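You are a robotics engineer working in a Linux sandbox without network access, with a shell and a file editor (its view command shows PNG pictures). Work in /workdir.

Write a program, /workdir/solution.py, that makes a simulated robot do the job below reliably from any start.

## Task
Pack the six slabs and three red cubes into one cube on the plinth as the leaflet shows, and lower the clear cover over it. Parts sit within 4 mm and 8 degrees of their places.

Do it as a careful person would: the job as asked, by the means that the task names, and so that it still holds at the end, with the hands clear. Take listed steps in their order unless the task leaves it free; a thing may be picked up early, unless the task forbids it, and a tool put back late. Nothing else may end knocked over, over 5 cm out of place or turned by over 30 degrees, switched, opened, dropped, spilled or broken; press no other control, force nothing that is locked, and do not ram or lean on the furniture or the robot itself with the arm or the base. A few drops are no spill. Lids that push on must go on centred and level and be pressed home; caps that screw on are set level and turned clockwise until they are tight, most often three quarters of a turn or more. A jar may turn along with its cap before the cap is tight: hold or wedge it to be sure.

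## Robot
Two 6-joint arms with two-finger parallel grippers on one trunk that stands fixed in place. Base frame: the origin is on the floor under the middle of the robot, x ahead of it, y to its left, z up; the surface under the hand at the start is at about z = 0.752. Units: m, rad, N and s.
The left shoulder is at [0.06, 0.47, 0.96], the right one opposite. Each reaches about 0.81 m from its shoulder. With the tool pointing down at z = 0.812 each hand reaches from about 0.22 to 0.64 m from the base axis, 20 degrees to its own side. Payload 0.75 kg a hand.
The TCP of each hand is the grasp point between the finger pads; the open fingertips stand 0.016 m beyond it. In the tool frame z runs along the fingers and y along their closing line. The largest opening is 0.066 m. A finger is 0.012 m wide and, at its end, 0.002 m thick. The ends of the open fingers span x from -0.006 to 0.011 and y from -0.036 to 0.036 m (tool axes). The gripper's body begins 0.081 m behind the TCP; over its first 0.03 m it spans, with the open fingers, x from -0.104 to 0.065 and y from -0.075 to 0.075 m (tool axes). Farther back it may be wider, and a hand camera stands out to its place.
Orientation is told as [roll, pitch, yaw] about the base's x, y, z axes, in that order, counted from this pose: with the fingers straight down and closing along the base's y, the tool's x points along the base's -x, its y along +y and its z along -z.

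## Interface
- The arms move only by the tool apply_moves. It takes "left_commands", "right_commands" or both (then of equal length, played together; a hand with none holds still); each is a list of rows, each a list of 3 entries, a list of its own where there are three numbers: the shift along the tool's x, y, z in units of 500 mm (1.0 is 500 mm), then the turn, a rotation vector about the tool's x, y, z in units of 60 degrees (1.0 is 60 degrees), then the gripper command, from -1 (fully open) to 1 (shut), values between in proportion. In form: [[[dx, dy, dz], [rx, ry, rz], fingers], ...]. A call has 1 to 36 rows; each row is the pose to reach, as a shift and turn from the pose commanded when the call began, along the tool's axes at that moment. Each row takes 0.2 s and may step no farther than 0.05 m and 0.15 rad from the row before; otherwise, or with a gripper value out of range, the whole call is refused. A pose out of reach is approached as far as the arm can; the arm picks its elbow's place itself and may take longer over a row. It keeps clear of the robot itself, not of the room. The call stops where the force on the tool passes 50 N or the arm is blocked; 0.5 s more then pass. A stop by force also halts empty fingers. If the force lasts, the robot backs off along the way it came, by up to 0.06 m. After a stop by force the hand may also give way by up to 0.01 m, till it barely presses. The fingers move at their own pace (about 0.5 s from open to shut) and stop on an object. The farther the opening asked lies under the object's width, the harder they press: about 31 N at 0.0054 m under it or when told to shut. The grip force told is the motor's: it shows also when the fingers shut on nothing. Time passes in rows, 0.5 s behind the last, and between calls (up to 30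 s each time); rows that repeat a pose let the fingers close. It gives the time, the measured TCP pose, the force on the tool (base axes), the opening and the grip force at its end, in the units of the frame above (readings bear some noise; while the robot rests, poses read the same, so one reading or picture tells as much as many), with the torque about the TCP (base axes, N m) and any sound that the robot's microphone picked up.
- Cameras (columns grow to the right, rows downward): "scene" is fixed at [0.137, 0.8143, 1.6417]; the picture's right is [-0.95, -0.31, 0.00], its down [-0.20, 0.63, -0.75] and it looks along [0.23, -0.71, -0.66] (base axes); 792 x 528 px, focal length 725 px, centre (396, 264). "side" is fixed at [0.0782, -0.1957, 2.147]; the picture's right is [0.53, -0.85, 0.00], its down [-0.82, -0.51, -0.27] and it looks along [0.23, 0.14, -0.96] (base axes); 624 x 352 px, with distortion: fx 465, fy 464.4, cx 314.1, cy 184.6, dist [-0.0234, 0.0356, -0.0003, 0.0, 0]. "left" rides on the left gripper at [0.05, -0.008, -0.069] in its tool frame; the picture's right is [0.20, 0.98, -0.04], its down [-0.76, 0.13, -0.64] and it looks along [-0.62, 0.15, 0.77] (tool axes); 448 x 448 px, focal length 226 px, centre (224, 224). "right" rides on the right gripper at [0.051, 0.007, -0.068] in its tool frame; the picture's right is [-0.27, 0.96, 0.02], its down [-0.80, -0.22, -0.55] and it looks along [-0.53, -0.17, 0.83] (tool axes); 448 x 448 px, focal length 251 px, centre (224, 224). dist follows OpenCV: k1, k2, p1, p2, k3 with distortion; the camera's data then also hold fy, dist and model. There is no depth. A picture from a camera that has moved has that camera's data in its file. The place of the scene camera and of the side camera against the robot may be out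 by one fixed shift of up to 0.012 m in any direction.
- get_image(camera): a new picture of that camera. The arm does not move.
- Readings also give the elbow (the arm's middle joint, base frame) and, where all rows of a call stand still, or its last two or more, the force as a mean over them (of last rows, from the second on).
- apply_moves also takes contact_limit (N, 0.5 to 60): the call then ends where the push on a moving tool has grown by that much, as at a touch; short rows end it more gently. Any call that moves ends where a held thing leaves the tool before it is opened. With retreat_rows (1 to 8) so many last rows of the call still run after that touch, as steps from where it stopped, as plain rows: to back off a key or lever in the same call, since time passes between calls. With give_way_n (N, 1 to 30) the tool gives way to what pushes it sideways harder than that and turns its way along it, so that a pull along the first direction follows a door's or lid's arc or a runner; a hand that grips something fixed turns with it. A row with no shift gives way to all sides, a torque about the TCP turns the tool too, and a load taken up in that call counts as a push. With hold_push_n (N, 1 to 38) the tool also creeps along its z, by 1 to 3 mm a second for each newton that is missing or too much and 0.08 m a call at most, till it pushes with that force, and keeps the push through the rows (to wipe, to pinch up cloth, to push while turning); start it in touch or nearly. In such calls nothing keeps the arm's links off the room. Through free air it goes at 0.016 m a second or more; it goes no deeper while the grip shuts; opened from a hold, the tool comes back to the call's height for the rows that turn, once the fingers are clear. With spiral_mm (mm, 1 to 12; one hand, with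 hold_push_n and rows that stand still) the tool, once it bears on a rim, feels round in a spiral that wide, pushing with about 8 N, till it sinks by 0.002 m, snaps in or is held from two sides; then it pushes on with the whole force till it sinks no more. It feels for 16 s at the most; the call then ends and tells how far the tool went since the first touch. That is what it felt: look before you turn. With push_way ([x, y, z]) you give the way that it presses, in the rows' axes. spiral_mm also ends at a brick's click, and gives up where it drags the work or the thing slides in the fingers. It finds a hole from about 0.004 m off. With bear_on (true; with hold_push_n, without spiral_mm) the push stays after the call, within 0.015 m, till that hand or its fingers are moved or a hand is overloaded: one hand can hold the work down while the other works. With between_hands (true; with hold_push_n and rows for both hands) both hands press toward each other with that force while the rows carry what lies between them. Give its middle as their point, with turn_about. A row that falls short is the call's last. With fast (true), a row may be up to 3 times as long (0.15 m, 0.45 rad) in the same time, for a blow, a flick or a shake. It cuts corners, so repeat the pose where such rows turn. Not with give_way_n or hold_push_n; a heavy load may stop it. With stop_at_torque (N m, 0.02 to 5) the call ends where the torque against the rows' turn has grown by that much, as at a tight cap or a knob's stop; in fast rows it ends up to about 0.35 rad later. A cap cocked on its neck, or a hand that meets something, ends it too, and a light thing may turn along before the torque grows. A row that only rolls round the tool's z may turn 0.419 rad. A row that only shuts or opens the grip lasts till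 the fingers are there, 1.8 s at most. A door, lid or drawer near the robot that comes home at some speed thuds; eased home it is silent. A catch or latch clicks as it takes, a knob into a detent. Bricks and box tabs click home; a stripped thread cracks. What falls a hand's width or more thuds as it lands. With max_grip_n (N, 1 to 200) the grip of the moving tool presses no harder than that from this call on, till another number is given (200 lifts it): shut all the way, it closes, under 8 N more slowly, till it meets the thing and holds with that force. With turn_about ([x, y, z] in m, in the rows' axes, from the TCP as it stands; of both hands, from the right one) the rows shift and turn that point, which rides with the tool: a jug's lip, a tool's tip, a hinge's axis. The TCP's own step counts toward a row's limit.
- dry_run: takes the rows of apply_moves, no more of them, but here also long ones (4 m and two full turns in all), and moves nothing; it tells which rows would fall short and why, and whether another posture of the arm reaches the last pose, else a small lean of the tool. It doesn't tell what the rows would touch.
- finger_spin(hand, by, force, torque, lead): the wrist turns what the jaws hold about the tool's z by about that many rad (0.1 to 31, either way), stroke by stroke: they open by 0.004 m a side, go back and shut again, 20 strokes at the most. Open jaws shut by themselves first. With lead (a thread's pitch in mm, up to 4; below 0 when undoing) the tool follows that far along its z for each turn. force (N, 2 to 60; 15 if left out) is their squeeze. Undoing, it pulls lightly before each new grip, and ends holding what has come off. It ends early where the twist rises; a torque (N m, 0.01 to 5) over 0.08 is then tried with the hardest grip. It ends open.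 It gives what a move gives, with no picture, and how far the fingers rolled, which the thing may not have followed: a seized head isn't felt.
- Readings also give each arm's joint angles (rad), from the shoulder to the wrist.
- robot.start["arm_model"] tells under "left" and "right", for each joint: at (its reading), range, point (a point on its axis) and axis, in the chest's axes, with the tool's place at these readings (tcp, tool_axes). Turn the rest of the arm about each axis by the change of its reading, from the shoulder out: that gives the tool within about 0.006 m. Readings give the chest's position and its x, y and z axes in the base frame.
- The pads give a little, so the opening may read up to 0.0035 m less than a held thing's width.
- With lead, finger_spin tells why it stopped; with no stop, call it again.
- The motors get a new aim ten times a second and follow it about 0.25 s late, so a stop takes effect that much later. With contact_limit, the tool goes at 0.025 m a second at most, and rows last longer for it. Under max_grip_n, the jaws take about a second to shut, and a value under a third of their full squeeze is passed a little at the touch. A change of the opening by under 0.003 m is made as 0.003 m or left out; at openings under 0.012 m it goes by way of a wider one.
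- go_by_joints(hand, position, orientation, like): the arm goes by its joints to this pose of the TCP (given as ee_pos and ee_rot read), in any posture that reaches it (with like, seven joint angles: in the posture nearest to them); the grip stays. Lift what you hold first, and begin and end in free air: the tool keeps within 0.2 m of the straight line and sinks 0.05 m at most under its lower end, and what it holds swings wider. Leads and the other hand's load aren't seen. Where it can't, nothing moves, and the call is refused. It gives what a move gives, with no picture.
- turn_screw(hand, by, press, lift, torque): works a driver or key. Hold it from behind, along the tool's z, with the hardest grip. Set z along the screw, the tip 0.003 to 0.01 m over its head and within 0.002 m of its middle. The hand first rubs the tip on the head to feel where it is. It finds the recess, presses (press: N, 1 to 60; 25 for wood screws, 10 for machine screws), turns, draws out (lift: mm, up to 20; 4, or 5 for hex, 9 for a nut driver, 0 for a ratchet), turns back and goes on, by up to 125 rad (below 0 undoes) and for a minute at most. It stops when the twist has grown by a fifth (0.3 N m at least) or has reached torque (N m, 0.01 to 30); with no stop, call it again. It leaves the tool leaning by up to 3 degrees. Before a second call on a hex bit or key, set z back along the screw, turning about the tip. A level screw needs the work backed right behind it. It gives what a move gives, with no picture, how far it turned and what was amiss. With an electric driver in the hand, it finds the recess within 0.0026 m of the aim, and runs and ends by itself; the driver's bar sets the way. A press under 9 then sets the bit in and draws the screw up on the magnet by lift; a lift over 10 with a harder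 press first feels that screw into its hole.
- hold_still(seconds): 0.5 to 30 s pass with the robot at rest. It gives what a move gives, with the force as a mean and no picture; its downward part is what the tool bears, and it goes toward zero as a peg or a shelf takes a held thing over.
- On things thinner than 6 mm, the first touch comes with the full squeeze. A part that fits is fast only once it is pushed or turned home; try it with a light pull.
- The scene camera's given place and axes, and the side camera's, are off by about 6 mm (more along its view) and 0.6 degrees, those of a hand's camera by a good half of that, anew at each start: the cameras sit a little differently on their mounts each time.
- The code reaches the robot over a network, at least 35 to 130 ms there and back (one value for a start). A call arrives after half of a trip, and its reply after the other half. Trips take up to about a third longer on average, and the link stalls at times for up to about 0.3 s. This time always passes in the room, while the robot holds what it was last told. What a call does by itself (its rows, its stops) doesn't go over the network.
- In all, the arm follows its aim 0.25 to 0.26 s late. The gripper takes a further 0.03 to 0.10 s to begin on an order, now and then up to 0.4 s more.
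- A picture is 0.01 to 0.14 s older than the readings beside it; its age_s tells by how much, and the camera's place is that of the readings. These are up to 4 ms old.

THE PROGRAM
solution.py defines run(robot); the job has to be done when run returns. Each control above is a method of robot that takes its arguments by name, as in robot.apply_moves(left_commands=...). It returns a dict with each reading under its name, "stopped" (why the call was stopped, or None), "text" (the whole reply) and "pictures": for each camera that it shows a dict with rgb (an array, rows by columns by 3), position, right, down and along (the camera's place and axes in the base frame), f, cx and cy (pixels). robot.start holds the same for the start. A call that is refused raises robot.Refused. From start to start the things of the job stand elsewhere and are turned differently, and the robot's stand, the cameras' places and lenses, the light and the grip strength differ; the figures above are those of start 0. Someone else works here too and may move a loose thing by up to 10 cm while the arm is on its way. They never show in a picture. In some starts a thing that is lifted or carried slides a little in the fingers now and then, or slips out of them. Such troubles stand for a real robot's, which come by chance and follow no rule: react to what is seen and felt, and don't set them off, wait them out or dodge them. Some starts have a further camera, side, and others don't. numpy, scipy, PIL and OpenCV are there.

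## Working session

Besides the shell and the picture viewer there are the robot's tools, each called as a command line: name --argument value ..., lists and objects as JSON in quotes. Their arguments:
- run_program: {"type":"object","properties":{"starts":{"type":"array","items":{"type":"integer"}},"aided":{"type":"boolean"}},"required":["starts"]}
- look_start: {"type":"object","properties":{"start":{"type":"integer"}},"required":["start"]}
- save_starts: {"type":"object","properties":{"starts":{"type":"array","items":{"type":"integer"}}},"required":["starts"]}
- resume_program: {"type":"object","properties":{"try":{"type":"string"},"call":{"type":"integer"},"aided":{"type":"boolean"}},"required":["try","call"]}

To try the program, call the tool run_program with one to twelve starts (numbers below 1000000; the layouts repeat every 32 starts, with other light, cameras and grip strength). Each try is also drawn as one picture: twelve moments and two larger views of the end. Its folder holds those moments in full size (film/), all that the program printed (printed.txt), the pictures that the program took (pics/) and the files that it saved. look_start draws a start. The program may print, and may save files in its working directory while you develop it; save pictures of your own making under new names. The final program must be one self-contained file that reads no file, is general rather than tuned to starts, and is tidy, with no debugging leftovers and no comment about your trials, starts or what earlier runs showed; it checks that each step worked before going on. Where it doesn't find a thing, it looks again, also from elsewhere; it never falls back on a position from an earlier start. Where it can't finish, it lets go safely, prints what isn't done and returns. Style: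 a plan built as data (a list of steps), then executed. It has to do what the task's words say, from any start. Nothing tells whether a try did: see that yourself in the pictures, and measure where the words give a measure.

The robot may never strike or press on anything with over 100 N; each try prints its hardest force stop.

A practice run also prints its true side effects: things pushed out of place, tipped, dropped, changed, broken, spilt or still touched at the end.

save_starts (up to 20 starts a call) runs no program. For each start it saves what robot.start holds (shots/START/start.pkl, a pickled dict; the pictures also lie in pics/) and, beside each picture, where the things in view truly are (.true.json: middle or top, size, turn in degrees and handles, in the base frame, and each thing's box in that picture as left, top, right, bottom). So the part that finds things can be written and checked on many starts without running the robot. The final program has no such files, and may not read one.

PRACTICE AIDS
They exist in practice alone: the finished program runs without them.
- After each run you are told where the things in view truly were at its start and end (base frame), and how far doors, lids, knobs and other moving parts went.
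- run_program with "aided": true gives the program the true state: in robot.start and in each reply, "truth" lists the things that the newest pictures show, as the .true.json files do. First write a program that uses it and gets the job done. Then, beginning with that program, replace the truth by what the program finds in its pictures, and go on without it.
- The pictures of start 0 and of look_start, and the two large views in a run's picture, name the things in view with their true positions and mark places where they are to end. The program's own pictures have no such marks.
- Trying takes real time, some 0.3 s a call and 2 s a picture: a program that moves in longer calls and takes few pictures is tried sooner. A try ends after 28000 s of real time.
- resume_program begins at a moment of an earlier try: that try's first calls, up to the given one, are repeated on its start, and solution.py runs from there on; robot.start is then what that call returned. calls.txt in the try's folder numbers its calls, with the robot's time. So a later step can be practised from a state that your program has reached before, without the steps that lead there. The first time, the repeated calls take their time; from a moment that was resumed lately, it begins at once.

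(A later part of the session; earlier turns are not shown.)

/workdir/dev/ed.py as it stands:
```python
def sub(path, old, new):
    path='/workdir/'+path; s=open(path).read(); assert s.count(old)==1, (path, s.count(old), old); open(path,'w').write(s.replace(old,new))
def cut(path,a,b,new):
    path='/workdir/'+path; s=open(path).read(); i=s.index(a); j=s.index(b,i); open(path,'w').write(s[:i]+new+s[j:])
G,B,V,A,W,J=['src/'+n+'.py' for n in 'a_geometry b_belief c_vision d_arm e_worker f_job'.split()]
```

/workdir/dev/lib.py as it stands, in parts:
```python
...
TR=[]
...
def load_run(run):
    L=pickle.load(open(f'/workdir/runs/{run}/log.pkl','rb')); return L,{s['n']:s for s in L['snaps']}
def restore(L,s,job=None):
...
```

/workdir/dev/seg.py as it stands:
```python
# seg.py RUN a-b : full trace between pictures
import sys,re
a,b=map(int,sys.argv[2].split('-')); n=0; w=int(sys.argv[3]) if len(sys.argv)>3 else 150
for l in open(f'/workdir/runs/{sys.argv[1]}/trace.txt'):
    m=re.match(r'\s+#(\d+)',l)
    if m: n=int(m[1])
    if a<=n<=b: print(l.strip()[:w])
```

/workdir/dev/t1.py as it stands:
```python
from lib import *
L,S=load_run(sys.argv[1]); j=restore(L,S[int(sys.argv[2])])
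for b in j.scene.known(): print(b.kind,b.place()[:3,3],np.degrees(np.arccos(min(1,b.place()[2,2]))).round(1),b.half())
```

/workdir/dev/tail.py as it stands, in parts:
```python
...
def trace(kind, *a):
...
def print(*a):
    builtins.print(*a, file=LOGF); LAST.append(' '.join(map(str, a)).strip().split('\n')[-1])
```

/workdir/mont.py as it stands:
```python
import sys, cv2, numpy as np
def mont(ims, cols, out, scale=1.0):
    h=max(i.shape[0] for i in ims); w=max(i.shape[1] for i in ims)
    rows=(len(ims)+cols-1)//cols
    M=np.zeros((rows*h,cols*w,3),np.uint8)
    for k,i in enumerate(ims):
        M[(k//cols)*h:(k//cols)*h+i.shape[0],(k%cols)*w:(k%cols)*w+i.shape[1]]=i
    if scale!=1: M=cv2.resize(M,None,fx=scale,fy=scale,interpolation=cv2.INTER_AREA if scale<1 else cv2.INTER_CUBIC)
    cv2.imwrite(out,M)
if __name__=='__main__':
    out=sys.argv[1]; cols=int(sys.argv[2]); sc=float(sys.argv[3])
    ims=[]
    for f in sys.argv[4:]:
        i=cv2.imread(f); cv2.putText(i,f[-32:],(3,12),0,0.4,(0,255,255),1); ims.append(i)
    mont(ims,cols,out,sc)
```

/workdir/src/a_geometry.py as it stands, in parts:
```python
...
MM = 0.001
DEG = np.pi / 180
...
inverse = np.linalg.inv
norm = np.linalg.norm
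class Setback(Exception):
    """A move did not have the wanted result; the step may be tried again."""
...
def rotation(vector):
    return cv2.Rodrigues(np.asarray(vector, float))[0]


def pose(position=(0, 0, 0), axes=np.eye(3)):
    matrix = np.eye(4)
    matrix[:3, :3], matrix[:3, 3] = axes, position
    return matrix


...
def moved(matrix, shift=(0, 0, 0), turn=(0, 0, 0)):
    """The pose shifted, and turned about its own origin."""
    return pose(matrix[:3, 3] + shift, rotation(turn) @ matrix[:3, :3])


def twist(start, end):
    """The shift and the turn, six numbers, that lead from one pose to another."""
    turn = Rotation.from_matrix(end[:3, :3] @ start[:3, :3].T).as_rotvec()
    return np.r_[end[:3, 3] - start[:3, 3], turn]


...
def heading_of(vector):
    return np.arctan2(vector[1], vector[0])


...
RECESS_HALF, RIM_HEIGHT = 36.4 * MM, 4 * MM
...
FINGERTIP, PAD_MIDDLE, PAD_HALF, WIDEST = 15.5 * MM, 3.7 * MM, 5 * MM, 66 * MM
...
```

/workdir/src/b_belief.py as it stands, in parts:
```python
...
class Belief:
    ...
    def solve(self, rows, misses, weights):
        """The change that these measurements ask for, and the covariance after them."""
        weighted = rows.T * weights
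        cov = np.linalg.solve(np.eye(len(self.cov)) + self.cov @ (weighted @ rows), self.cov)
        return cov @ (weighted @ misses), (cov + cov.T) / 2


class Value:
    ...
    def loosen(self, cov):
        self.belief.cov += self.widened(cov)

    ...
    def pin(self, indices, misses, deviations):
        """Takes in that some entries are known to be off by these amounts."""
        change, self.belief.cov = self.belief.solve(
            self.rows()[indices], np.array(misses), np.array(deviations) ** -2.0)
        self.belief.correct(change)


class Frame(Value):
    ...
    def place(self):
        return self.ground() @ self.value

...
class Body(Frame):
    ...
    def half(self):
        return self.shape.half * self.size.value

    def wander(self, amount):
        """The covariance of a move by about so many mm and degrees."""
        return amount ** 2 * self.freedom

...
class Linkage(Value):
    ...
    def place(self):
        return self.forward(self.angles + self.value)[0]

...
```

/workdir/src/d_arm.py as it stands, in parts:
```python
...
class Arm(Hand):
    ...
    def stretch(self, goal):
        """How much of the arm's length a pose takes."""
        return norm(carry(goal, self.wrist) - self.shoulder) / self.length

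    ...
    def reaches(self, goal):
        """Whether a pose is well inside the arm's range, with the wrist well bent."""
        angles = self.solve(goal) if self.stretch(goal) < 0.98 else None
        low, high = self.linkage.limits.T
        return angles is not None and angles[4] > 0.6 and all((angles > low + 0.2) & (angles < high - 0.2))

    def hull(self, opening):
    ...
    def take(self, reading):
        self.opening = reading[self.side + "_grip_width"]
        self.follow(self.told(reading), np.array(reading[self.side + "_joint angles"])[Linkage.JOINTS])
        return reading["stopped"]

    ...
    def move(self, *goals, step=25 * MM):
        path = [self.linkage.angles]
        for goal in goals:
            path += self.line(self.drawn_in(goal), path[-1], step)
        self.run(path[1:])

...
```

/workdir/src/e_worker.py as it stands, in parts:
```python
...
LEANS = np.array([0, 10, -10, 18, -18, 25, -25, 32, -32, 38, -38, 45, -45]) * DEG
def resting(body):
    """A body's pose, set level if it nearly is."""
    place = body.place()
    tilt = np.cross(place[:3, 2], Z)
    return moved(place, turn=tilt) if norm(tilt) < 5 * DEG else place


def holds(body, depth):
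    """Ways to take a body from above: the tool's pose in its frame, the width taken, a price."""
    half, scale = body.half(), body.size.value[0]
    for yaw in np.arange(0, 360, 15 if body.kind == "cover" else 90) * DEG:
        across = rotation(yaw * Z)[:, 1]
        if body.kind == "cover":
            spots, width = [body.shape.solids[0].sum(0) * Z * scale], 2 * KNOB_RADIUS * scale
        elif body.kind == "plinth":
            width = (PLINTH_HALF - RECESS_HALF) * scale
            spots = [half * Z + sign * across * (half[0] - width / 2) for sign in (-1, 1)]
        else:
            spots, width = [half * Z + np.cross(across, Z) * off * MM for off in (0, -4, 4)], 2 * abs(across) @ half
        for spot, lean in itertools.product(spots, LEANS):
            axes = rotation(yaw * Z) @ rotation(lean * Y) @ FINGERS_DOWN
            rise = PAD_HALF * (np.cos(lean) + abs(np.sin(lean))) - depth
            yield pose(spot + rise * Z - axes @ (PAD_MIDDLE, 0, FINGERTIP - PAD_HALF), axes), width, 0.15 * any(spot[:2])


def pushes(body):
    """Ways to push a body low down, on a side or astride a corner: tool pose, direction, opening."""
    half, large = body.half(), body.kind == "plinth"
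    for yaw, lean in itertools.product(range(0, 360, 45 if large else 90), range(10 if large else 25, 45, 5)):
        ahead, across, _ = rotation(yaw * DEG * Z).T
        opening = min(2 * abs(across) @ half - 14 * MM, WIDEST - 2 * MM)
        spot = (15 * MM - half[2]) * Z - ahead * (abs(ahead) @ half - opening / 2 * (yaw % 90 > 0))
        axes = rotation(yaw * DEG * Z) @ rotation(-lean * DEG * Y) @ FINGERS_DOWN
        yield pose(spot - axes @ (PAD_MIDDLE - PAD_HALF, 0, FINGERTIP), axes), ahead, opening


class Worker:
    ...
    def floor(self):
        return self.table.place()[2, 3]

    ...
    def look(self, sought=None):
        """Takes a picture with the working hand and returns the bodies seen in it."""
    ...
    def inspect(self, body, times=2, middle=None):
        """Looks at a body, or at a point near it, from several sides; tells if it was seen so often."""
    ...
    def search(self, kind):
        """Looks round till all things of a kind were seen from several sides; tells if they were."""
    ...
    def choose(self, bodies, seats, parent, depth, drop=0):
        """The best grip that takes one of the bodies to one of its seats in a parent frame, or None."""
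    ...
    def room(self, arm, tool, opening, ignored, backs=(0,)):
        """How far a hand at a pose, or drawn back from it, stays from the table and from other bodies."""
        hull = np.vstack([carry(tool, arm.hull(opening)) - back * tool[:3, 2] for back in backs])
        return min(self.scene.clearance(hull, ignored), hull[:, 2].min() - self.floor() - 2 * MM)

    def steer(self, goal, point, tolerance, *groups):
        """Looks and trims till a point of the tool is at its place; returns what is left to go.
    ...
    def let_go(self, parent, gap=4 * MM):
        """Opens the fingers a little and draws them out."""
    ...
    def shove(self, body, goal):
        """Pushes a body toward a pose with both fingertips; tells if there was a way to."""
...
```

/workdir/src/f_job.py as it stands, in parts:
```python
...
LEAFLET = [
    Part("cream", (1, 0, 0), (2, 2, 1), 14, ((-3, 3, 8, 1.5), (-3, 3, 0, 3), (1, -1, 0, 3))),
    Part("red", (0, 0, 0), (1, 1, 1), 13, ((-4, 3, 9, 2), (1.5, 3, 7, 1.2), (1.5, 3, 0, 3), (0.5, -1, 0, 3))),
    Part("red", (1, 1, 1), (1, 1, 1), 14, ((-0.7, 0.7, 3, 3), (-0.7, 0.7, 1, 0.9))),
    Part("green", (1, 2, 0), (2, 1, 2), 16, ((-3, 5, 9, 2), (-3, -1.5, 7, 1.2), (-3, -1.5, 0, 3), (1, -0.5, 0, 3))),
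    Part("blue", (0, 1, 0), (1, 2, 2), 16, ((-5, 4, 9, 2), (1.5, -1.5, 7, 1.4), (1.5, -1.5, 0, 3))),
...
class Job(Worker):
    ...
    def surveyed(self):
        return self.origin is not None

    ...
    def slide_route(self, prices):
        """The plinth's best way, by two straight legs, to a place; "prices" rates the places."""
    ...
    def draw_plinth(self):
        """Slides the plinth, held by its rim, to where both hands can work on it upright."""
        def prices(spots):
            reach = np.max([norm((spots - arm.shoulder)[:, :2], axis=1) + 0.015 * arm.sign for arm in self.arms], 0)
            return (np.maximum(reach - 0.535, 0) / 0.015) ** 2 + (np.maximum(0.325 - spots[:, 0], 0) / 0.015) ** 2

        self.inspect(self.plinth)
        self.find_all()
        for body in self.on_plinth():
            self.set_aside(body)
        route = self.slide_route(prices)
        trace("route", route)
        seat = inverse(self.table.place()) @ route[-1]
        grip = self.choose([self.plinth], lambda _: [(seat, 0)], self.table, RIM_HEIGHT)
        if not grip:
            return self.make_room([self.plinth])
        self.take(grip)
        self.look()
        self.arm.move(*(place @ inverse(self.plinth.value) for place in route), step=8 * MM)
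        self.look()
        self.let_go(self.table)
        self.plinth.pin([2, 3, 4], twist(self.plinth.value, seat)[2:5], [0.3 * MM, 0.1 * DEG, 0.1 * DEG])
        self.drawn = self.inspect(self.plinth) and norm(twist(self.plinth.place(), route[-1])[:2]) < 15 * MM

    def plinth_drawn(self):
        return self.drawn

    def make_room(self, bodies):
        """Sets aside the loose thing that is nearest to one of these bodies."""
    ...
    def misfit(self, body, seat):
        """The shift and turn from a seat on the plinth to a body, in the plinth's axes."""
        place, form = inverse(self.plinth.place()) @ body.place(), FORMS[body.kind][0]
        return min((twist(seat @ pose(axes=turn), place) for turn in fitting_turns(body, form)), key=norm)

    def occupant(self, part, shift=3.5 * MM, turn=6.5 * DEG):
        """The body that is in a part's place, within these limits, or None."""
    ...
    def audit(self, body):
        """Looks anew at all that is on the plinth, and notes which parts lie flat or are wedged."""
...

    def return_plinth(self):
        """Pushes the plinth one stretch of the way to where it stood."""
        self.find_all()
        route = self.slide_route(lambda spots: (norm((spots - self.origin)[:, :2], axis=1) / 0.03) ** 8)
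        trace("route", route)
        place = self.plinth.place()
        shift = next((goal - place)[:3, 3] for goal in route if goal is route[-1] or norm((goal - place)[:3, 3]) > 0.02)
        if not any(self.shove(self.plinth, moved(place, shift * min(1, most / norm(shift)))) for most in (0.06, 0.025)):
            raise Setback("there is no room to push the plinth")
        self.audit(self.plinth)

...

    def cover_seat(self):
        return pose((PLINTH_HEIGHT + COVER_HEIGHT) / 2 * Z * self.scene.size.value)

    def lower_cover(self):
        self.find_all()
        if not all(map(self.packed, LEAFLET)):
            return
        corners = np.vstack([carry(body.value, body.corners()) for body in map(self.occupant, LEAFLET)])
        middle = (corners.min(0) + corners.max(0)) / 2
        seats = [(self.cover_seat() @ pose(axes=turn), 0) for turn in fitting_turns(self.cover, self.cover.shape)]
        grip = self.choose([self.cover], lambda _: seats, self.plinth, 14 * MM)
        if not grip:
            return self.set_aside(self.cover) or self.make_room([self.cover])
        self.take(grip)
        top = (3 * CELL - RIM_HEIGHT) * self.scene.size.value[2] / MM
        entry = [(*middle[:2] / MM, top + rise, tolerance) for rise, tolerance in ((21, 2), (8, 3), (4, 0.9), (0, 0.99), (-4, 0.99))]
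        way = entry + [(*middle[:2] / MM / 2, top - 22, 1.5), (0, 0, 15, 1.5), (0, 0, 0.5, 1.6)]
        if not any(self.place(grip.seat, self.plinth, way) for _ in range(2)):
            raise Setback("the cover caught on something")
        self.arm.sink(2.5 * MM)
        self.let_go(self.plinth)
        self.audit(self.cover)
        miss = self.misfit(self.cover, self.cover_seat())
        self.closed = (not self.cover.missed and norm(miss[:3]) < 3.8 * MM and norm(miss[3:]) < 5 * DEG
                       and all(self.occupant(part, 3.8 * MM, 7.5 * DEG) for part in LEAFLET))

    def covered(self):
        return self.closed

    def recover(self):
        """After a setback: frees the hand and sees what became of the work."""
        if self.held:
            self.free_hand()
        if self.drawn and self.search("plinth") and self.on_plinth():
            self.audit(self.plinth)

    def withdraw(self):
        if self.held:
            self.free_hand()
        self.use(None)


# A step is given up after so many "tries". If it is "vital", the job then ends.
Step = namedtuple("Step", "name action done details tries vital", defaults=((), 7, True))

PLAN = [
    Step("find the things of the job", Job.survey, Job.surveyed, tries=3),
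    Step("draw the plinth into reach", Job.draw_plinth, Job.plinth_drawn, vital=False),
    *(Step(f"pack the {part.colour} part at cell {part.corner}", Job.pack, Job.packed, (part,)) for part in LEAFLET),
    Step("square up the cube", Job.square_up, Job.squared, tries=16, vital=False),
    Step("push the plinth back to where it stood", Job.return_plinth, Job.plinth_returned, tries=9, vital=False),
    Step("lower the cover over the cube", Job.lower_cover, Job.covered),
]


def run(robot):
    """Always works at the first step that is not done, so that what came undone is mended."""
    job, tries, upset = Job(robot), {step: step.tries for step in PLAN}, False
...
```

```bash
cd /workdir && python3 dev/seg.py 012_start15 14-18 220; cd dev; OPENBLAS_NUM_THREADS=1 python3 t1.py 012_start15 17;  OPENBLAS_NUM_THREADS=1 python3 t1.py 012_start13 28
```

```text
#14 c66 r k13 bl10/9 gr4/9 gr8/9 pl10/9 co8/9 cr8/9 cr6/9 re10/9 bo5/9 bo5/9
STEP draw the plinth into reach call 66 k 1.072
#15 c69 r k13 bl10/9 gr6/9 pl9/9 re4/9 bo3/9
#16 c71 r k13 bl2/9 pl9/9 co2/8 re2/9 bo3/9 bo2/9
route [519.3 15.7] [321.3 15.7] [321.3 15.7]
no grip
Setback in 'draw the plinth into reach': there is no way to take the plinth thing
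STEP draw the plinth into reach call 71 k 1.070
#17 c74 r k13 pl9/9 co2/8 bo3/9 bo2/9
#18 c76 r k13 bl10/9 gr6/9 pl9/9 re3/9 bo3/9
route [519.3 15.7] [321.3 15.7] [321.3 15.7]
no grip
Setback in 'draw the plinth into reach': there is no way to take the plinth thing
STEP draw the plinth into reach call 76 k 1.070
blue [0.393 0.21  0.782] 0.4 [0.025 0.013 0.026]
blue [0.55  0.265 0.782] 1.8 [0.025 0.013 0.026]
green [0.412 0.267 0.782] 0.6 [0.025 0.013 0.026]
green [0.484 0.26  0.782] 1.3 [0.025 0.013 0.026]
plinth [0.519 0.016 0.758] 0.0 [0.059 0.059 0.013]
cover [ 0.563 -0.169  0.795] 0.6 [0.045 0.045 0.04 ]
cream [ 0.431 -0.133  0.769] 0.8 [0.025 0.025 0.013]
cream [ 0.384 -0.194  0.769] 0.3 [0.025 0.025 0.013]
red [0.413 0.17  0.769] 0.2 [0.013 0.013 0.013]
red [0.471 0.188 0.769] 2.4 [0.013 0.013 0.013]
red [0.381 0.27  0.769] 1.9 [0.013 0.013 0.013]
board [0.48  0.219 0.75 ] 0.0 [0.082 0.103 0.005]
board [ 0.483 -0.172  0.75 ] 0.0 [0.082 0.103 0.005]
blue [0.392 0.212 0.776] 0.8 [0.023 0.012 0.023]
blue [0.437 0.169 0.776] 0.6 [0.023 0.012 0.023]
green [0.564 0.232 0.771] 12.7 [0.023 0.012 0.023]
green [0.502 0.128 0.776] 0.7 [0.023 0.012 0.023]
plinth [0.573 0.002 0.754] 0.0 [0.054 0.054 0.012]
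cover [ 0.577 -0.226  0.789] 0.9 [0.041 0.041 0.037]
cream [ 0.433 -0.232  0.765] 1.3 [0.023 0.023 0.012]
cream [ 0.467 -0.303  0.765] 1.6 [0.023 0.023 0.012]
red [0.462 0.062 0.765] 1.0 [0.012 0.012 0.012]
red [0.386 0.067 0.764] 0.3 [0.012 0.012 0.012]
red [0.388 0.118 0.764] 0.7 [0.012 0.012 0.012]
board [0.45  0.143 0.747] 0.0 [0.087 0.102 0.005]
board [ 0.504 -0.243  0.747] 0.1 [0.087 0.102 0.005]
```

View /workdir/runs/012_start15/film.png

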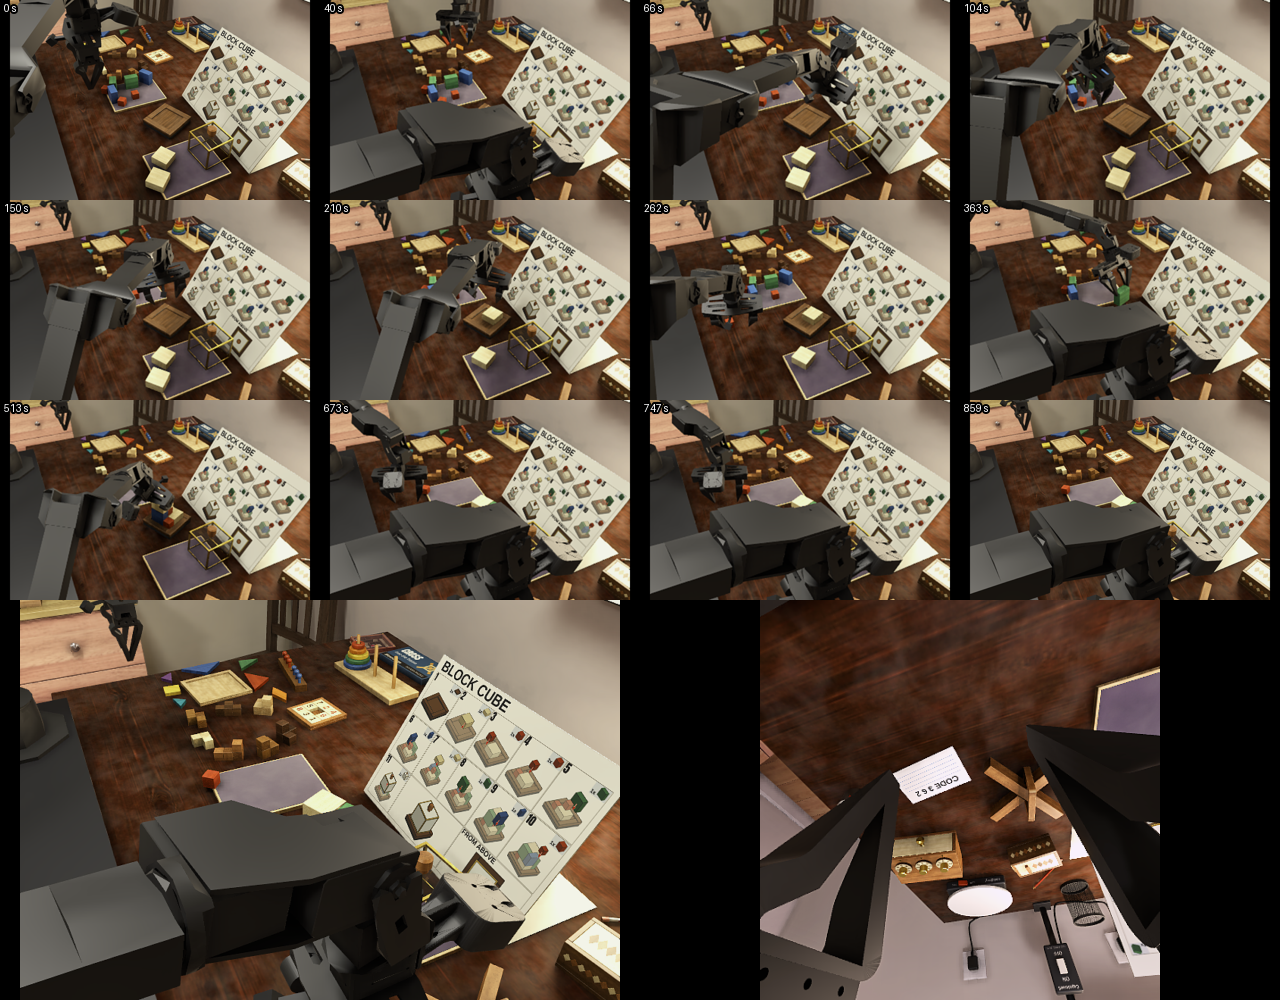

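```bash
cd /workdir/dev && cat > t_rim.py <<'E'
from lib import *
L,S=load_run(sys.argv[1]); j=restore(L,S[int(sys.argv[2])])
P=j.plinth.place(); print('yaw',np.degrees(heading_of(P[:3,0])), j.floor())
end=moved(P,np.r_[float(sys.argv[3])-P[0,3],float(sys.argv[4])-P[1,3],0])
for arm in j.arms:
    for hold,w,c in holds(j.plinth,RIM_HEIGHT):
        t=P@hold; e=end@hold
        if arm.stretch(t)<0.98 and e[2,2]<-0.6:
            print(arm.side,(t[:3,3]*1e3).round(),'z',t[:3,2].round(2),'x',t[:3,0].round(1),'st %.2f %.2f'%(arm.stretch(t),arm.stretch(e)),arm.reaches(t),arm.reaches(e),'room %.1f %.1f'%(1e3*j.room(arm,t,w+9*MM,[j.plinth],(0,.015,.03,.06)),1e3*j.room(arm,e,w+6*MM,[j.plinth])))
E
OPENBLAS_NUM_THREADS=1 python3 t_rim.py 012_start15 17 0.321 0.016 | awk 'NR%4==1' | head -40
```

```text
yaw 23.6075703358725 0.7446467086250335
left [497.  60. 784.] z [ 0.49  0.21 -0.85] x [-0.8 -0.3 -0.5] st 0.94 0.78 False True room 19.9 4.3
left [561.  43. 780.] z [ 0.21 -0.49 -0.85] x [ 0.3 -0.8  0.5] st 0.93 0.69 False False room 19.9 1.3
left [472.   2. 782.] z [ 0.12 -0.28 -0.95] x [ 0.4 -0.9  0.3] st 0.93 0.75 True False room 19.9 -12.4
left [470.   5. 778.] z [ 0.28 -0.65 -0.71] x [ 0.3 -0.6  0.7] st 0.81 0.61 False False room 2.1 -24.0
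left [492.  57. 780.] z [ 0.49  0.21 -0.85] x [0.8 0.3 0.5] st 0.93 0.78 False True room 19.9 -31.7
left [474.  -3. 784.] z [ 0.17 -0.39 -0.91] x [-0.4  0.8 -0.4] st 0.91 0.72 True False room 19.9 -5.3
left [564.  36. 784.] z [ 0.17 -0.39 -0.91] x [-0.4  0.8 -0.4] st 0.97 0.74 False False room 19.9 19.9
right [539. -29. 784.] z [ 0.28  0.12 -0.95] x [-0.9 -0.4 -0.3] st 0.98 0.78 False True room 16.2 19.8
right [534. -31. 784.] z [ 0.65  0.28 -0.71] x [-0.6 -0.3 -0.7] st 0.85 0.68 False False room 7.7 19.8
right [475.  -6. 784.] z [-0.21  0.49 -0.85] x [ 0.3 -0.8 -0.5] st 0.97 0.74 False True room 5.3 19.9
right [491.  57. 780.] z [ 0.56  0.25 -0.79] x [0.7 0.3 0.6] st 0.95 0.81 False True room 19.9 -33.0
right [531. -33. 780.] z [ 0.49  0.21 -0.85] x [0.8 0.3 0.5] st 0.90 0.71 True False room 10.2 7.4
right [478. -12. 780.] z [-0.21  0.49 -0.85] x [-0.3  0.8  0.5] st 0.97 0.74 False True room -15.6 19.9
```

```bash
cd /workdir/dev && cat > t_rim.py <<'E'
from lib import *
L,S=load_run(sys.argv[1]); j=restore(L,S[int(sys.argv[2])])
P=j.plinth.place(); print('yaw',np.degrees(heading_of(P[:3,0])), j.floor()); print(j.arms[0].linkage.limits.T)
end=moved(P,np.r_[float(sys.argv[3])-P[0,3],float(sys.argv[4])-P[1,3],0])
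for arm in j.arms:
    for hold,w,c in holds(j.plinth,RIM_HEIGHT):
        t=P@hold; e=end@hold
        if arm.stretch(t)<0.98 and e[2,2]<-0.6 and j.room(arm,t,w+9*MM,[j.plinth],(0,.015,.03,.06))>1e-3:
            a,b=arm.solve(t),arm.solve(e)
            if a is None or a[4]<.45: continue
            print(arm.side[0],(t[:2,3]*1e3).round(),'z',t[:2,2].round(2),'st %.2f'%(arm.stretch(t)),int(arm.reaches(t)),int(arm.reaches(e)),a[2:].round(2),None if b is None else b[2:].round(2),'%.0f'%(1e3*j.room(arm,e,w+6*MM,[j.plinth])))
E
OPENBLAS_NUM_THREADS=1 python3 t_rim.py 012_start15 17 0.321 0.016 | awk 'NR<4||NR%2==1' | head -30; OPENBLAS_NUM_THREADS=1 python3 t_rim.py 012_start13 28 0.321 0.0 | head -30
```

```text
yaw 23.6075703358725 0.7446467086250335
[[-3.054 -1.815  0.035 -3.054 -1.833 -3.054]
 [ 3.054  1.222  3.107  3.054  2.199  3.054]]
l [500.  61.] z [0.28 0.12] st 0.96 0 1 [ 0.79 -0.33  1.19  1.39] [ 1.55 -0.4   0.93  1.84] 17
l [497.  60.] z [0.49 0.21] st 0.94 0 1 [ 0.92 -0.61  1.11  1.61] [ 1.54 -0.66  1.02  2.09] 4
l [495.  59.] z [0.65 0.28] st 0.92 0 1 [ 0.98 -0.88  1.11  1.83] [ 1.5  -0.86  1.16  2.26] -3
l [561.  43.] z [ 0.21 -0.49] st 0.93 0 0 [0.94 0.41 0.7  2.38] [1.81 0.62 0.2  2.33] 1
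l [560.  44.] z [ 0.28 -0.65] st 0.88 0 0 [1.18 0.94 0.46 1.85] [1.96 2.32 0.25 0.62] 1
l [472.   2.] z [ 0.12 -0.28] st 0.93 1 0 [0.94 0.12 0.9  2.76] [1.65 0.   0.52 3.14] -12
l [471.   4.] z [ 0.21 -0.49] st 0.86 0 0 [1.26 0.39 0.49 2.5 ] [1.87 0.07 0.11 3.07] -24
l [493.  58.] z [0.28 0.12] st 0.95 0 1 [ 0.81 -0.33  1.18 -1.74] [ 1.55 -0.4   0.93 -1.29] -12
l [492.  57.] z [0.49 0.21] st 0.93 0 1 [ 0.93 -0.62  1.1  -1.51] [ 1.54 -0.66  1.03 -1.04] -32
l [490.  56.] z [0.65 0.28] st 0.92 0 1 [ 0.98 -0.89  1.11 -1.3 ] [ 1.5  -0.85  1.16 -0.87] -33
l [474.  -3.] z [ 0.17 -0.39] st 0.91 1 0 [ 1.07  0.21  0.71 -0.46] [ 1.74  0.02  0.34 -0.01] -5
l [564.  36.] z [ 0.17 -0.39] st 0.97 0 0 [ 0.66  0.24  0.95 -0.59] [ 1.67  0.24  0.4  -0.42] 20
l [563.  39.] z [ 0.25 -0.56] st 0.92 0 0 [ 1.02  0.58  0.59 -0.92] [ 1.86  1.33  0.14 -1.51] 20
r [539. -29.] z [0.28 0.12] st 0.98 0 1 [ 0.61 -0.14  1.12  0.36] [ 1.55 -0.32  0.72  0.83] 20
r [537. -30.] z [0.49 0.21] st 0.91 1 0 [ 1.07 -0.37  0.65  0.59] [ 1.73 -0.85  0.52  1.38] 20
r [496.  59.] z [0.56 0.25] st 0.96 0 1 [ 0.8  -0.54  0.75  0.82] [ 1.42 -0.9   0.7   1.5 ] 0
r [475.  -5.] z [-0.17  0.39] st 0.98 0 1 [ 0.62  0.43  1.28 -1.43] [ 1.61  0.57  0.73 -1.45] 20
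r [492.  57.] z [0.49 0.21] st 0.97 0 1 [ 0.68 -0.39  0.89 -2.46] [ 1.38 -0.7   0.73 -1.83] -32
r [490.  56.] z [0.65 0.28] st 0.92 0 1 [ 0.99 -0.83  0.59 -2.01] [ 1.5  -1.18  0.69 -1.34] -33
r [532. -32.] z [0.39 0.17] st 0.93 1 0 [ 0.94 -0.23  0.83 -2.69] [ 1.67 -0.55  0.58 -2.06] 11
yaw -0.17146509552691358 0.7421710242955745
[[-3.054 -1.815  0.035 -3.054 -1.833 -3.054]
 [ 3.054  1.222  3.107  3.054  2.199  3.054]]
l [571.  46.] z [ 0.53 -0.  ] st 0.97 0 1 [ 0.71 -0.49  0.94  0.96] [ 1.66 -0.8   0.77  1.73] 18
l [570.  46.] z [ 0.62 -0.  ] st 0.95 0 1 [ 0.85 -0.66  0.83  1.12] [ 1.68 -0.96  0.79  1.9 ] 18
l [568.  47.] z [ 0.71 -0.  ] st 0.93 0 1 [ 0.97 -0.9   0.75  1.35] [ 1.7  -1.13  0.85  2.08] 18
l [564.  47.] z [ 0.53 -0.  ] st 0.96 0 1 [ 0.77 -0.51  0.91 -2.15] [ 1.67 -0.81  0.76 -1.39] 6
l [564.  47.] z [ 0.62 -0.  ] st 0.94 0 1 [ 0.89 -0.68  0.81 -1.98] [ 1.69 -0.97  0.79 -1.22] 5
l [563.  47.] z [ 0.71 -0.  ] st 0.92 0 1 [ 0.99 -0.92  0.74 -1.75] [ 1.71 -1.13  0.85 -1.04] 5
r [570. -43.] z [ 0.53 -0.  ] st 0.97 0 1 [ 0.67 -0.5   0.98  1.05] [ 1.66 -0.8   0.78  1.82] 18
r [569. -43.] z [ 0.62 -0.  ] st 0.95 0 1 [ 0.82 -0.67  0.86  1.21] [ 1.68 -0.97  0.81  1.99] 18
r [568. -43.] z [ 0.71 -0.  ] st 0.93 0 1 [ 0.94 -0.9   0.78  1.43] [ 1.7  -1.13  0.87  2.16] 18
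r [528.  -0.] z [0.   0.53] st 0.98 0 0 [ 0.62  0.49  1.04 -1.08] [ 1.8   0.85  0.37 -1.27] 18
r [528.  -2.] z [0.   0.62] st 0.96 0 0 [ 0.77  0.65  0.93 -1.23] [ 1.87  1.32  0.34 -1.75] 18
r [528.  -3.] z [0.   0.71] st 0.94 0 0 [ 0.88  0.86  0.86 -1.43] [ 1.94  1.8   0.42 -2.25] 18
r [564. -43.] z [ 0.53 -0.  ] st 0.96 0 1 [ 0.74 -0.52  0.94 -2.06] [ 1.67 -0.82  0.78 -1.29] 6
r [563. -43.] z [ 0.62 -0.  ] st 0.95 0 1 [ 0.87 -0.69  0.83 -1.9 ] [ 1.69 -0.98  0.81 -1.12] 4
r [563. -43.] z [ 0.71 -0.  ] st 0.93 0 1 [ 0.97 -0.92  0.76 -1.67] [ 1.71 -1.15  0.87 -0.95] 5
r [528.  -7.] z [0.   0.53] st 0.97 0 0 [0.68 0.51 1.01 2.03] [1.83 0.91 0.36 1.79] 18
```

```bash
cd /workdir/dev && sed -i 's/a\[2:\].round(2),None if b is None else b\[2:\].round(2)/a[:3].round(2)/' t_rim.py; OPENBLAS_NUM_THREADS=1 python3 t_rim.py 012_start13 28 0.321 0.0 | sed -n 4,12p;  OPENBLAS_NUM_THREADS=1 python3 t_rim.py 012_start15 17 0.321 0.016 | grep " 0 1 " | head -8; cd ..; python3 dev/seg.py 012_start4 165-200 170
```

```text
l [571.  46.] z [ 0.53 -0.  ] st 0.97 0 1 [0.81 1.14 0.71] 18
l [570.  46.] z [ 0.62 -0.  ] st 0.95 0 1 [0.83 1.09 0.85] 18
l [568.  47.] z [ 0.71 -0.  ] st 0.93 0 1 [0.86 1.07 0.97] 18
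l [564.  47.] z [ 0.53 -0.  ] st 0.96 0 1 [0.82 1.12 0.77] 6
l [564.  47.] z [ 0.62 -0.  ] st 0.94 0 1 [0.84 1.08 0.89] 5
l [563.  47.] z [ 0.71 -0.  ] st 0.92 0 1 [0.87 1.06 0.99] 5
r [570. -43.] z [ 0.53 -0.  ] st 0.97 0 1 [0.81 1.16 0.67] 18
r [569. -43.] z [ 0.62 -0.  ] st 0.95 0 1 [0.84 1.11 0.82] 18
r [568. -43.] z [ 0.71 -0.  ] st 0.93 0 1 [0.86 1.08 0.94] 18
l [501.  61.] z [0.16 0.07] st 0.97 0 1 [0.81 1.11 0.67] 20
l [500.  61.] z [0.28 0.12] st 0.96 0 1 [0.86 1.06 0.79] 17
l [499.  60.] z [0.39 0.17] st 0.94 0 1 [0.9  1.04 0.87] 10
l [497.  60.] z [0.49 0.21] st 0.94 0 1 [0.94 1.03 0.92] 4
l [496.  59.] z [0.56 0.25] st 0.93 0 1 [0.97 1.04 0.95] 0
l [495.  59.] z [0.65 0.28] st 0.92 0 1 [1.01 1.06 0.98] -3
l [495.  58.] z [0.16 0.07] st 0.97 0 1 [0.83 1.1  0.7 ] 5
l [493.  58.] z [0.28 0.12] st 0.95 0 1 [0.87 1.05 0.81] -12
#165 c498 r k13 bl7/9 gr8/9 pl2/0 co0/9 cr7/9 re6/9 bo5/9 bo2/9 | bl7/9 gr8/9 co0/9 cr7/9 re6/9 bo5/9 bo2/9
#166 c500 r k13 bl9/9 gr10/9 pl3/1 cr4/6 cr7/9 re6/9 re4/7 bo8/9 | bl9/9 gr10/9 cr4/5 cr7/9 re6/9 re4/7 bo8/9 | AGAIN plinth 0.33/0.00>0.08/0
#167 c502 r k13 bl10/9 gr9/9 pl3/0 cr9/9 re7/9 bo4/9 | bl10/9 gr9/9 cr9/9 re7/9 bo4/9 | AGAIN plinth 0.35/0.00>0.00/0
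SEEN [384.3 37.0] cr[0.1 -0.5 1.0] y-0 t0 re[-0.1 0.3 -0.6] y0 t0 re[2.8 0.9 0.2] y-0 t0 gr[0.3 0.2 0.8] y0 t0 bl[1.0 0.3 1.0] y0 t0 cr[-0.3 0.1 0.9] y0 t0 gr[-1.1 0.7 0.
TRUE [388.0 40.0] cr[-0.9 -0.4 -0.4] y0 t0 re[-1.0 -0.4 -0.4] y0 t0 re[-1.2 -2.6 0.2] y0 t0 gr[-1.5 -1.5 -0.1] y0 t0 bl[-0.7 -1.2 -0.1] y0 t0 cr[-3.7 -4.5 -0.1] y0 t0 gr[
STEP push the plinth back to where it stood call 502 k 0.972
route [384.3 37.0] [438.3 61.0] [438.3 61.0]
shove right plinth [54. 24.  0.] [ 31.   14.3 -94. ] -23.763184062446534
#168 c508 r k13 bl2/9 bl1/9 gr7/8 pl3/7 cr1/0 cr3/5 re5/4 | bl2/9 bl1/9 gr7/9 pl3/5 | bl2/9 bl1/9 gr7/9
miss [-0.3 -1.6 -2.2] [-0.6 0.1 0.3]
#169 c516 r k13 bl7/9 gr8/9 pl2/1 cr7/9 re5/9 bo7/9 bo3/9 | bl7/9 gr8/9 cr7/9 re5/9 bo7/9 bo3/9
#170 c518 r k13 bl10/8 gr10/9 pl1/1 cr3/5 cr7/9 re6/9 re4/7 bo9/9 | bl9/9 gr10/9 cr3/5 cr7/9 re6/9 re4/7 bo9/9
#171 c520 r k13 bl10/9 gr9/9 pl3/0 cr1/8 cr7/9 re7/9 bo7/9 bo0/9 | bl10/9 gr9/9 cr1/8 cr7/9 re7/9 bo7/9 bo0/9 | AGAIN plinth 0.35/0.00>0.02/0
SEEN [426.9 59.2] cr[0.1 -0.5 1.0] y-0 t0 re[-0.1 0.3 -0.6] y0 t0 re[2.8 0.9 0.2] y-0 t0 gr[0.3 0.3 0.8] y0 t0 bl[1.1 0.3 0.8] y0 t0 cr[-1.0 -0.1 0.9] y1 t0 gr[-1.8 0.5 0
TRUE [433.0 63.0] cr[-0.9 -0.4 -0.4] y-0 t0 re[-1.0 -0.4 -0.4] y-0 t0 re[-0.5 -4.4 0.2] y-3 t0 gr[-1.8 -0.6 -0.1] y-0 t0 bl[-1.0 -0.3 -0.1] y0 t0 cr[-6.2 -6.5 -0.1] y1 t0
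STEP square up the cube call 520 k 0.972
STEP square up the cube call 520 k 0.972
STEP lower the cover over the cube call 520 k 0.972
grip right cover [570.3 -163.9 789.3] lean 25 25 w [22.9 36.9] cost 1.1
#172 c523 r k13 co9/9 bo5/9
#173 c526 r k13 co7/9 bo3/9
miss [0.8 -1.2 -0.1] [0.3 0.1 -0.4]
#174 c528 r k13 co6/9 bo2/9
miss [0.3 0.8 -0.2] [-0.0 0.1 0.1]
gripped [22.9 22.3]
#175 c533 r k13 bl3/9 co5/9 cr4/9 re10/9 bo5/9 bo1/9
#176 c535 r k13 bl2/9 co5/9 cr4/9 re10/9 bo4/9 bo1/9
miss [-0.2 1.8 3.5] [0.3 0.2 -0.0] held [-20.1 0.0 59.8] [24.3 -0.1]
#177 c537 r k13 bl3/8 co5/9 cr4/9 re9/9 bo4/9 bo1/9
miss [-0.3 2.2 3.9] [0.8 -0.2 0.1] held [-20.1 0.0 59.8] [24.3 -0.1]
#178 c539 r k13 co5/9 cr4/9 re10/9 bo4/9 bo1/9
miss [0.6 0.6 4.3] [0.4 -0.3 -0.2] held [-20.1 0.0 59.8] [24.3 -0.1]
#179 c541 r k13 co5/9 cr4/9 re10/9 bo4/9 bo1/9
miss [0.6 0.9 4.5] [0.5 -0.3 -0.2] held [-20.1 0.0 59.8] [24.3 -0.1]
#180 c543 r k13 co5/9 cr4/9 re10/9 bo4/9 bo1/9
miss [0.1 0.3 2.4] [0.2 -0.0 -0.2] held [-20.1 0.0 59.8] [24.3 -0.1]
#181 c544 r k13 co5/9 cr4/9 re10/9 bo4/9 bo1/9
miss [0.1 0.3 -1.6] [0.2 -0.0 -0.3] held [-20.1 0.0 59.8] [24.3 -0.1]
#182 c545 r k13 co5/9 cr4/9 re10/9 bo4/9 bo1/9
miss [0.1 0.3 -5.6] [0.2 -0.0 -0.3] held [-20.1 0.0 59.8] [24.3 -0.1]
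#183 c547 r k13 co5/9 cr4/9 re10/9 bo4/9 bo1/9
miss [0.3 0.2 -5.1] [0.2 -0.1 -0.2] held [-20.1 0.0 59.8] [24.3 -0.1]
#184 c549 r k13 bl1/6 co5/9 cr4/9 re10/9 bo4/9 bo1/9
miss [1.2 0.2 -5.1] [0.2 -0.3 -0.2] held [-20.1 0.0 59.8] [24.3 -0.1]
#185 c551 r k13 co5/9 cr4/9 re10/9 bo4/9 bo1/9
miss [0.8 -1.0 -2.9] [0.0 -0.3 -0.3] held [-20.1 -0.0 59.8] [24.3 -0.0]
#186 c553 r k13 bl2/4 co5/9 cr4/9 re8/9 bo4/9 bo1/9 | co5/9 cr4/9 re8/9 bo4/9 bo1/9
miss [-1.0 -0.9 -2.4] [-0.1 -0.2 -0.3] held [-20.1 -0.0 59.8] [24.3 -0.0]
#187 c555 r k13 co5/9 cr4/9 re10/9 bo4/9 bo1/9
miss [-0.1 -0.2 -0.8] [0.1 -0.6 -0.0] held [-20.1 -0.0 59.8] [24.3 -0.0]
#188 c556 r k13 co5/9 cr4/9 re10/9 bo4/9 bo1/9
miss [-0.1 -0.2 -4.9] [0.1 -0.6 -0.0] held [-20.1 -0.0 59.8] [24.3 -0.0]
#189 c558 r k13 bl1/8 co5/9 cr4/9 re9/9 bo4/9 bo1/9
miss [-0.2 0.1 -2.1] [0.3 -0.7 -0.1] held [-20.1 -0.0 59.8] [24.3 -0.0]
#190 c560 r k13 co5/9 cr4/9 re10/9 bo4/9 bo1/9
miss [-0.1 -0.3 -0.7] [0.2 -0.5 -0.0] held [-20.1 -0.0 59.8] [24.3 -0.0]
#191 c562 r k13 bl1/7 gr1/8 co3/9 cr4/9 re10/9 bo4/9 bo0/9
miss [0.8 0.5 2.2] [0.1 -0.1 0.6] held [-20.1 -0.0 59.9] [24.2 -0.1]
#192 c564 r k13 co4/5 cr3/1 re6/2 bo4/9 bo0/4 | bo4/9 | AGAIN cover 0.50/0.00>0.82/11
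#193 c565 r k13 bl1/0 pl1/0 co5/5 cr4/1 re7/2 bo4/9 bo0/4 | bo4/9 | AGAIN cover 0.53/0.00>0.78/11
#194 c566 r k13 bl1/0 pl1/0 co5/7 cr4/1 re8/2 bo4/9 bo0/4 | co5/7 bo4/9
Setback in 'lower the cover over the cube': the work is not where it was
STEP pack the red part at cell (1, 1, 1) call 566 k 0.972
#195 c570 r k13 co5/9
#196 c572 r k13 co5/9
miss [-0.5 -1.0 -2.0] [-0.1 0.2 -0.4] held [-10.1 -0.9 62.8] [13.7 0.5]
#197 c574 r k13 co5/9 bo1/0 | co5/9
miss [-1.3 -0.4 -1.7] [-0.1 0.3 -0.3] held [-10.1 -0.9 62.8] [13.7 0.5]
#198 c582 r k13 bl7/5 gr10/9 pl3/7 cr7/3 re5/3 bo5/7 bo4/9 | bl7/4 gr10/9 pl3/1 bo5/8 bo4/9 | gr10/9 bo5/8 bo4/9 | AGAIN plinth 0.36/0.00>0.83/4 | AGAIN blue 0.66/0.00>0.
#199 c584 r k13 bl6/9 gr10/9 pl3/9 cr3/9 cr9/9 re5/2 bo6/8 | bl6/9 gr10/9 pl3/9 cr3/9 cr9/9 bo6/8 | AGAIN red 0.55/0.00>0.65/3
#200 c586 r k13 bl8/9 gr10/9 pl3/9 cr1/9 cr10/9 re6/3 bo7/9 | bl8/9 gr10/9 pl3/9 cr1/9 cr10/9 bo7/9 | AGAIN red 0.68/0.00>0.69/3
SEEN [433.1 63.5] cr[-0.0 -0.4 1.0] y-0 t0 re[-0.2 0.2 -0.6] y0 t0 re[3.5 0.9 0.2] y-0 t0 gr[0.3 0.3 0.8] y0 t0 bl[1.1 0.3 0.8] y0 t0 gr[-1.4 -5.7 0.2] y3 t0 re[-0.8 -1.0
TRUE [433.0 64.0] cr[0.4 -1.0 -0.4] y1 t0 re[-0.7 -1.4 -0.4] y0 t0 re[-1.1 29.4 -20.7] y0 t-14 bl[-0.1 0.0 -0.1] y1 t0 cr[-2.6 12.9 -0.1] y1 t0 gr[-1.7 -7.1 -0.4] y4 t0 b
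```

```bash
cd /workdir && cp -r src src_012
cd dev && python3 - <<'E'
from ed import *
sub(A,'''        low, high = self.linkage.limits.T
        return angles is not None and angles[4] > 0.6 and all((angles > low + 0.2) & (angles < high - 0.2))
''','''        low, high = self.linkage.limits.T + np.outer((1, -1), (0.2, 0.05, 0.2, 0.2, 0.2, 0.2))
        return angles is not None and angles[4] > 0.6 and all((low < angles) & (angles < high))
''')
sub(W,'''            spots = [half * Z + sign * across * (half[0] - width / 2) for sign in (-1, 1)]
        else:
            spots, width = [half * Z + np.cross(across, Z) * off * MM for off in (0, -4, 4)], 2 * abs(across) @ half
        for spot, lean in itertools.product(spots, LEANS):
''','''            spots = [half * Z + sign * across * (half[0] - width / 2) for sign in (-1, 1)]
        else:
            spots, width = [half * Z], 2 * abs(across) @ half
        offsets = {"cover": (0,), "plinth": (0, -18, 18)}.get(body.kind, (0, -4, 4))
        for spot, offset, lean in itertools.product(spots, offsets, LEANS):
''')
sub(W,'''        across = rotation(yaw * Z)[:, 1]
''','''        along, across, _ = rotation(yaw * Z).T
''')
sub(W,'''            yield pose(spot + rise * Z - axes @ (PAD_MIDDLE, 0, FINGERTIP - PAD_HALF), axes), width, 0.15 * any(spot[:2])
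''','''            pad = axes @ (PAD_MIDDLE, 0, FINGERTIP - PAD_HALF)
            yield pose(spot + offset * MM * along + rise * Z - pad, axes), width, 0.15 * bool(offset)
''')
cut(W,'''    half, large = body.half(), body.kind == "plinth"''','''        axes = rotation(yaw * DEG * Z) @ rotation(-lean''','''    half, (spacing, height) = body.half(), (45, 12 * MM) if body.kind == "cover" else (90, 15 * MM)
    for yaw, lean in itertools.product(range(0, 360, spacing), range(25, 45, 5)):
        ahead, across, _ = rotation(yaw * DEG * Z).T
        opening = min(2 * abs(across) @ half - 14 * MM, WIDEST - 2 * MM)
        spot = (height - half[2]) * Z - ahead * (abs(ahead) @ half - opening / 2 * (yaw % 90 > 0))
''')
E
cat > t_feas.py <<'E'
from lib import *
L,S=load_run('012_start13'); j=restore(L,S[28]); rng=np.random.default_rng(1)
for b in j.scene.bodies:
    if b.kind!='plinth': b.known=False
bad=0
for i in range(40):
    x,y,yaw=rng.uniform(.52,.63),rng.uniform(-.06,.06),rng.uniform(0,90)
    j.plinth.value=pose((x,y,.012),rotation(yaw*DEG*Z)); seat=pose((.32,0,.012),rotation(yaw*DEG*Z))
    t=time.time(); g=j.choose([j.plinth],lambda _:[(seat,0)],j.table,RIM_HEIGHT); t=time.time()-t
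    if not g:
        g=j.choose([j.plinth],lambda _:[(moved(j.plinth.value,-.06*X),0)],j.table,RIM_HEIGHT)
        print('%.3f %.3f %.0f'%(x,y,yaw),'partial' if g else 'none','%.1f'%t)
    TR.clear()
E
OPENBLAS_NUM_THREADS=1 python3 t_feas.py
```

```text
0.624 -0.023 38 none 0.1
0.611 -0.011 49 none 0.1
0.570 -0.044 36 partial 0.2
0.626 0.027 49 none 0.1
0.577 -0.046 56 partial 0.2
0.524 0.003 41 partial 0.4
0.576 0.001 68 partial 0.2
0.607 -0.037 72 partial 0.1
0.615 0.045 42 partial 0.1
0.599 0.040 25 partial 0.1
0.626 -0.042 43 none 0.1
0.618 -0.009 53 none 0.1
0.611 0.046 59 partial 0.1
0.596 -0.039 36 partial 0.2
0.532 0.016 34 partial 0.4
0.600 0.018 39 none 0.2
0.615 0.016 73 partial 0.1
0.630 -0.031 23 none 0.1
0.597 -0.045 34 partial 0.2
0.566 0.020 41 partial 0.3
```

```bash
cd /workdir/dev && python3 - <<'E'
from ed import *
cut(J,'''        route = self.slide_route(prices)
        trace("route", route)
        seat =''','''    def plinth_drawn''','''        route = self.slide_route(prices)
        trace("route", route)
        stops = [inverse(self.table.place()) @ moved(start, share * (end - start)[:3, 3])
                 for start, end in zip([self.plinth.place()] + route, route) for share in (0.33, 0.67, 1)]
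        seats = [(stop, 60 * norm(stop - stops[-1])) for stop in stops]
        grip = self.choose([self.plinth], lambda _: seats, self.table, RIM_HEIGHT)
        if not grip:
            return self.make_room([self.plinth])
        self.take(grip)
        self.look()
        way = [*itertools.takewhile(lambda stop: stop is not grip.seat, stops), grip.seat]
        self.arm.move(*(self.table.place() @ stop @ inverse(self.plinth.value) for stop in way), step=8 * MM)
        self.look()
        self.let_go(self.table)
        self.plinth.pin([2, 3, 4], twist(self.plinth.value, grip.seat)[2:5], [0.3 * MM, 0.1 * DEG, 0.1 * DEG])
        self.drawn = self.inspect(self.plinth) and norm(twist(self.plinth.place(), route[-1])[:2]) < 15 * MM

''')
cut(J,'''    def return_plinth(self):''','''    def cover_seat(self):''','')
cut(J,'''        self.audit(self.cover)
        miss = self.misfit(self.cover''','''    def recover(self):''','''        self.audit(self.cover)
        self.closed = self.cover_sits() and all(self.occupant(part, 3.8 * MM, 7.5 * DEG) for part in LEAFLET)

    def cover_sits(self, shift=5 * MM):
        miss = self.misfit(self.cover, self.cover_seat())
        return not self.cover.missed and norm(miss[:2]) < shift and abs(miss[2]) < 3 * MM and norm(miss[3:]) < 5 * DEG

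    def covered(self):
        return self.closed and self.cover_sits(7 * MM)

    def return_plinth(self):
        """Pushes the plinth one stretch of the way back. Pushed at its foot, the cover holds the parts flush."""
        self.search("plinth")
        route = self.slide_route(lambda spots: (norm((spots - self.origin)[:, :2], axis=1) / 0.03) ** 8)
        trace("route", route)
        bend, end = ((goal - self.plinth.place())[:3, 3] for goal in route)
        shift = bend if norm(bend) > 0.02 else end
        goals = (moved(resting(self.cover), shift * min(1, most / norm(shift))) for most in (0.06, 0.025))
        if not any(self.shove(self.cover, goal, self.plinth) for goal in goals):
            raise Setback("there is no room to push the plinth")
        self.cover.loosen(self.cover.wander(2))
        self.audit(self.cover)

    def plinth_returned(self):
        return self.surveyed() and norm((self.plinth.place()[:3, 3] - self.origin)[:2]) < 0.038

    def centre_cover(self):
        grip = self.take_cover()
        self.steer(lambda: self.plinth.place() @ grip.seat @ inverse(self.cover.value), self.cover.value[:3, 3], 1 * MM)
        self.let_go(self.plinth)
        self.audit(self.cover)

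    def cover_centred(self):
        return self.cover_sits(2.2 * MM)

''')
E
grep -n "def lower_cover" -A22 ../src/f_job.py | head -30
```

```text
245:    def lower_cover(self):
246-        self.find_all()
247-        if not all(map(self.packed, LEAFLET)):
248-            return
249-        corners = np.vstack([carry(body.value, body.corners()) for body in map(self.occupant, LEAFLET)])
250-        middle = (corners.min(0) + corners.max(0)) / 2
251-        seats = [(self.cover_seat() @ pose(axes=turn), 0) for turn in fitting_turns(self.cover, self.cover.shape)]
252-        grip = self.choose([self.cover], lambda _: seats, self.plinth, 14 * MM)
253-        if not grip:
254-            return self.set_aside(self.cover) or self.make_room([self.cover])
255-        self.take(grip)
256-        top = (3 * CELL - RIM_HEIGHT) * self.scene.size.value[2] / MM
257-        entry = [(*middle[:2] / MM, top + rise, tolerance) for rise, tolerance in ((21, 2), (8, 3), (4, 0.9), (0, 0.99), (-4, 0.99))]
258-        way = entry + [(*middle[:2] / MM / 2, top - 22, 1.5), (0, 0, 15, 1.5), (0, 0, 0.5, 1.6)]
259-        if not any(self.place(grip.seat, self.plinth, way) for _ in range(2)):
260-            raise Setback("the cover caught on something")
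261-        self.arm.sink(2.5 * MM)
262-        self.let_go(self.plinth)
263-        self.audit(self.cover)
264-        self.closed = self.cover_sits() and all(self.occupant(part, 3.8 * MM, 7.5 * DEG) for part in LEAFLET)
265-
266-    def cover_sits(self, shift=5 * MM):
267-        miss = self.misfit(self.cover, self.cover_seat())
```

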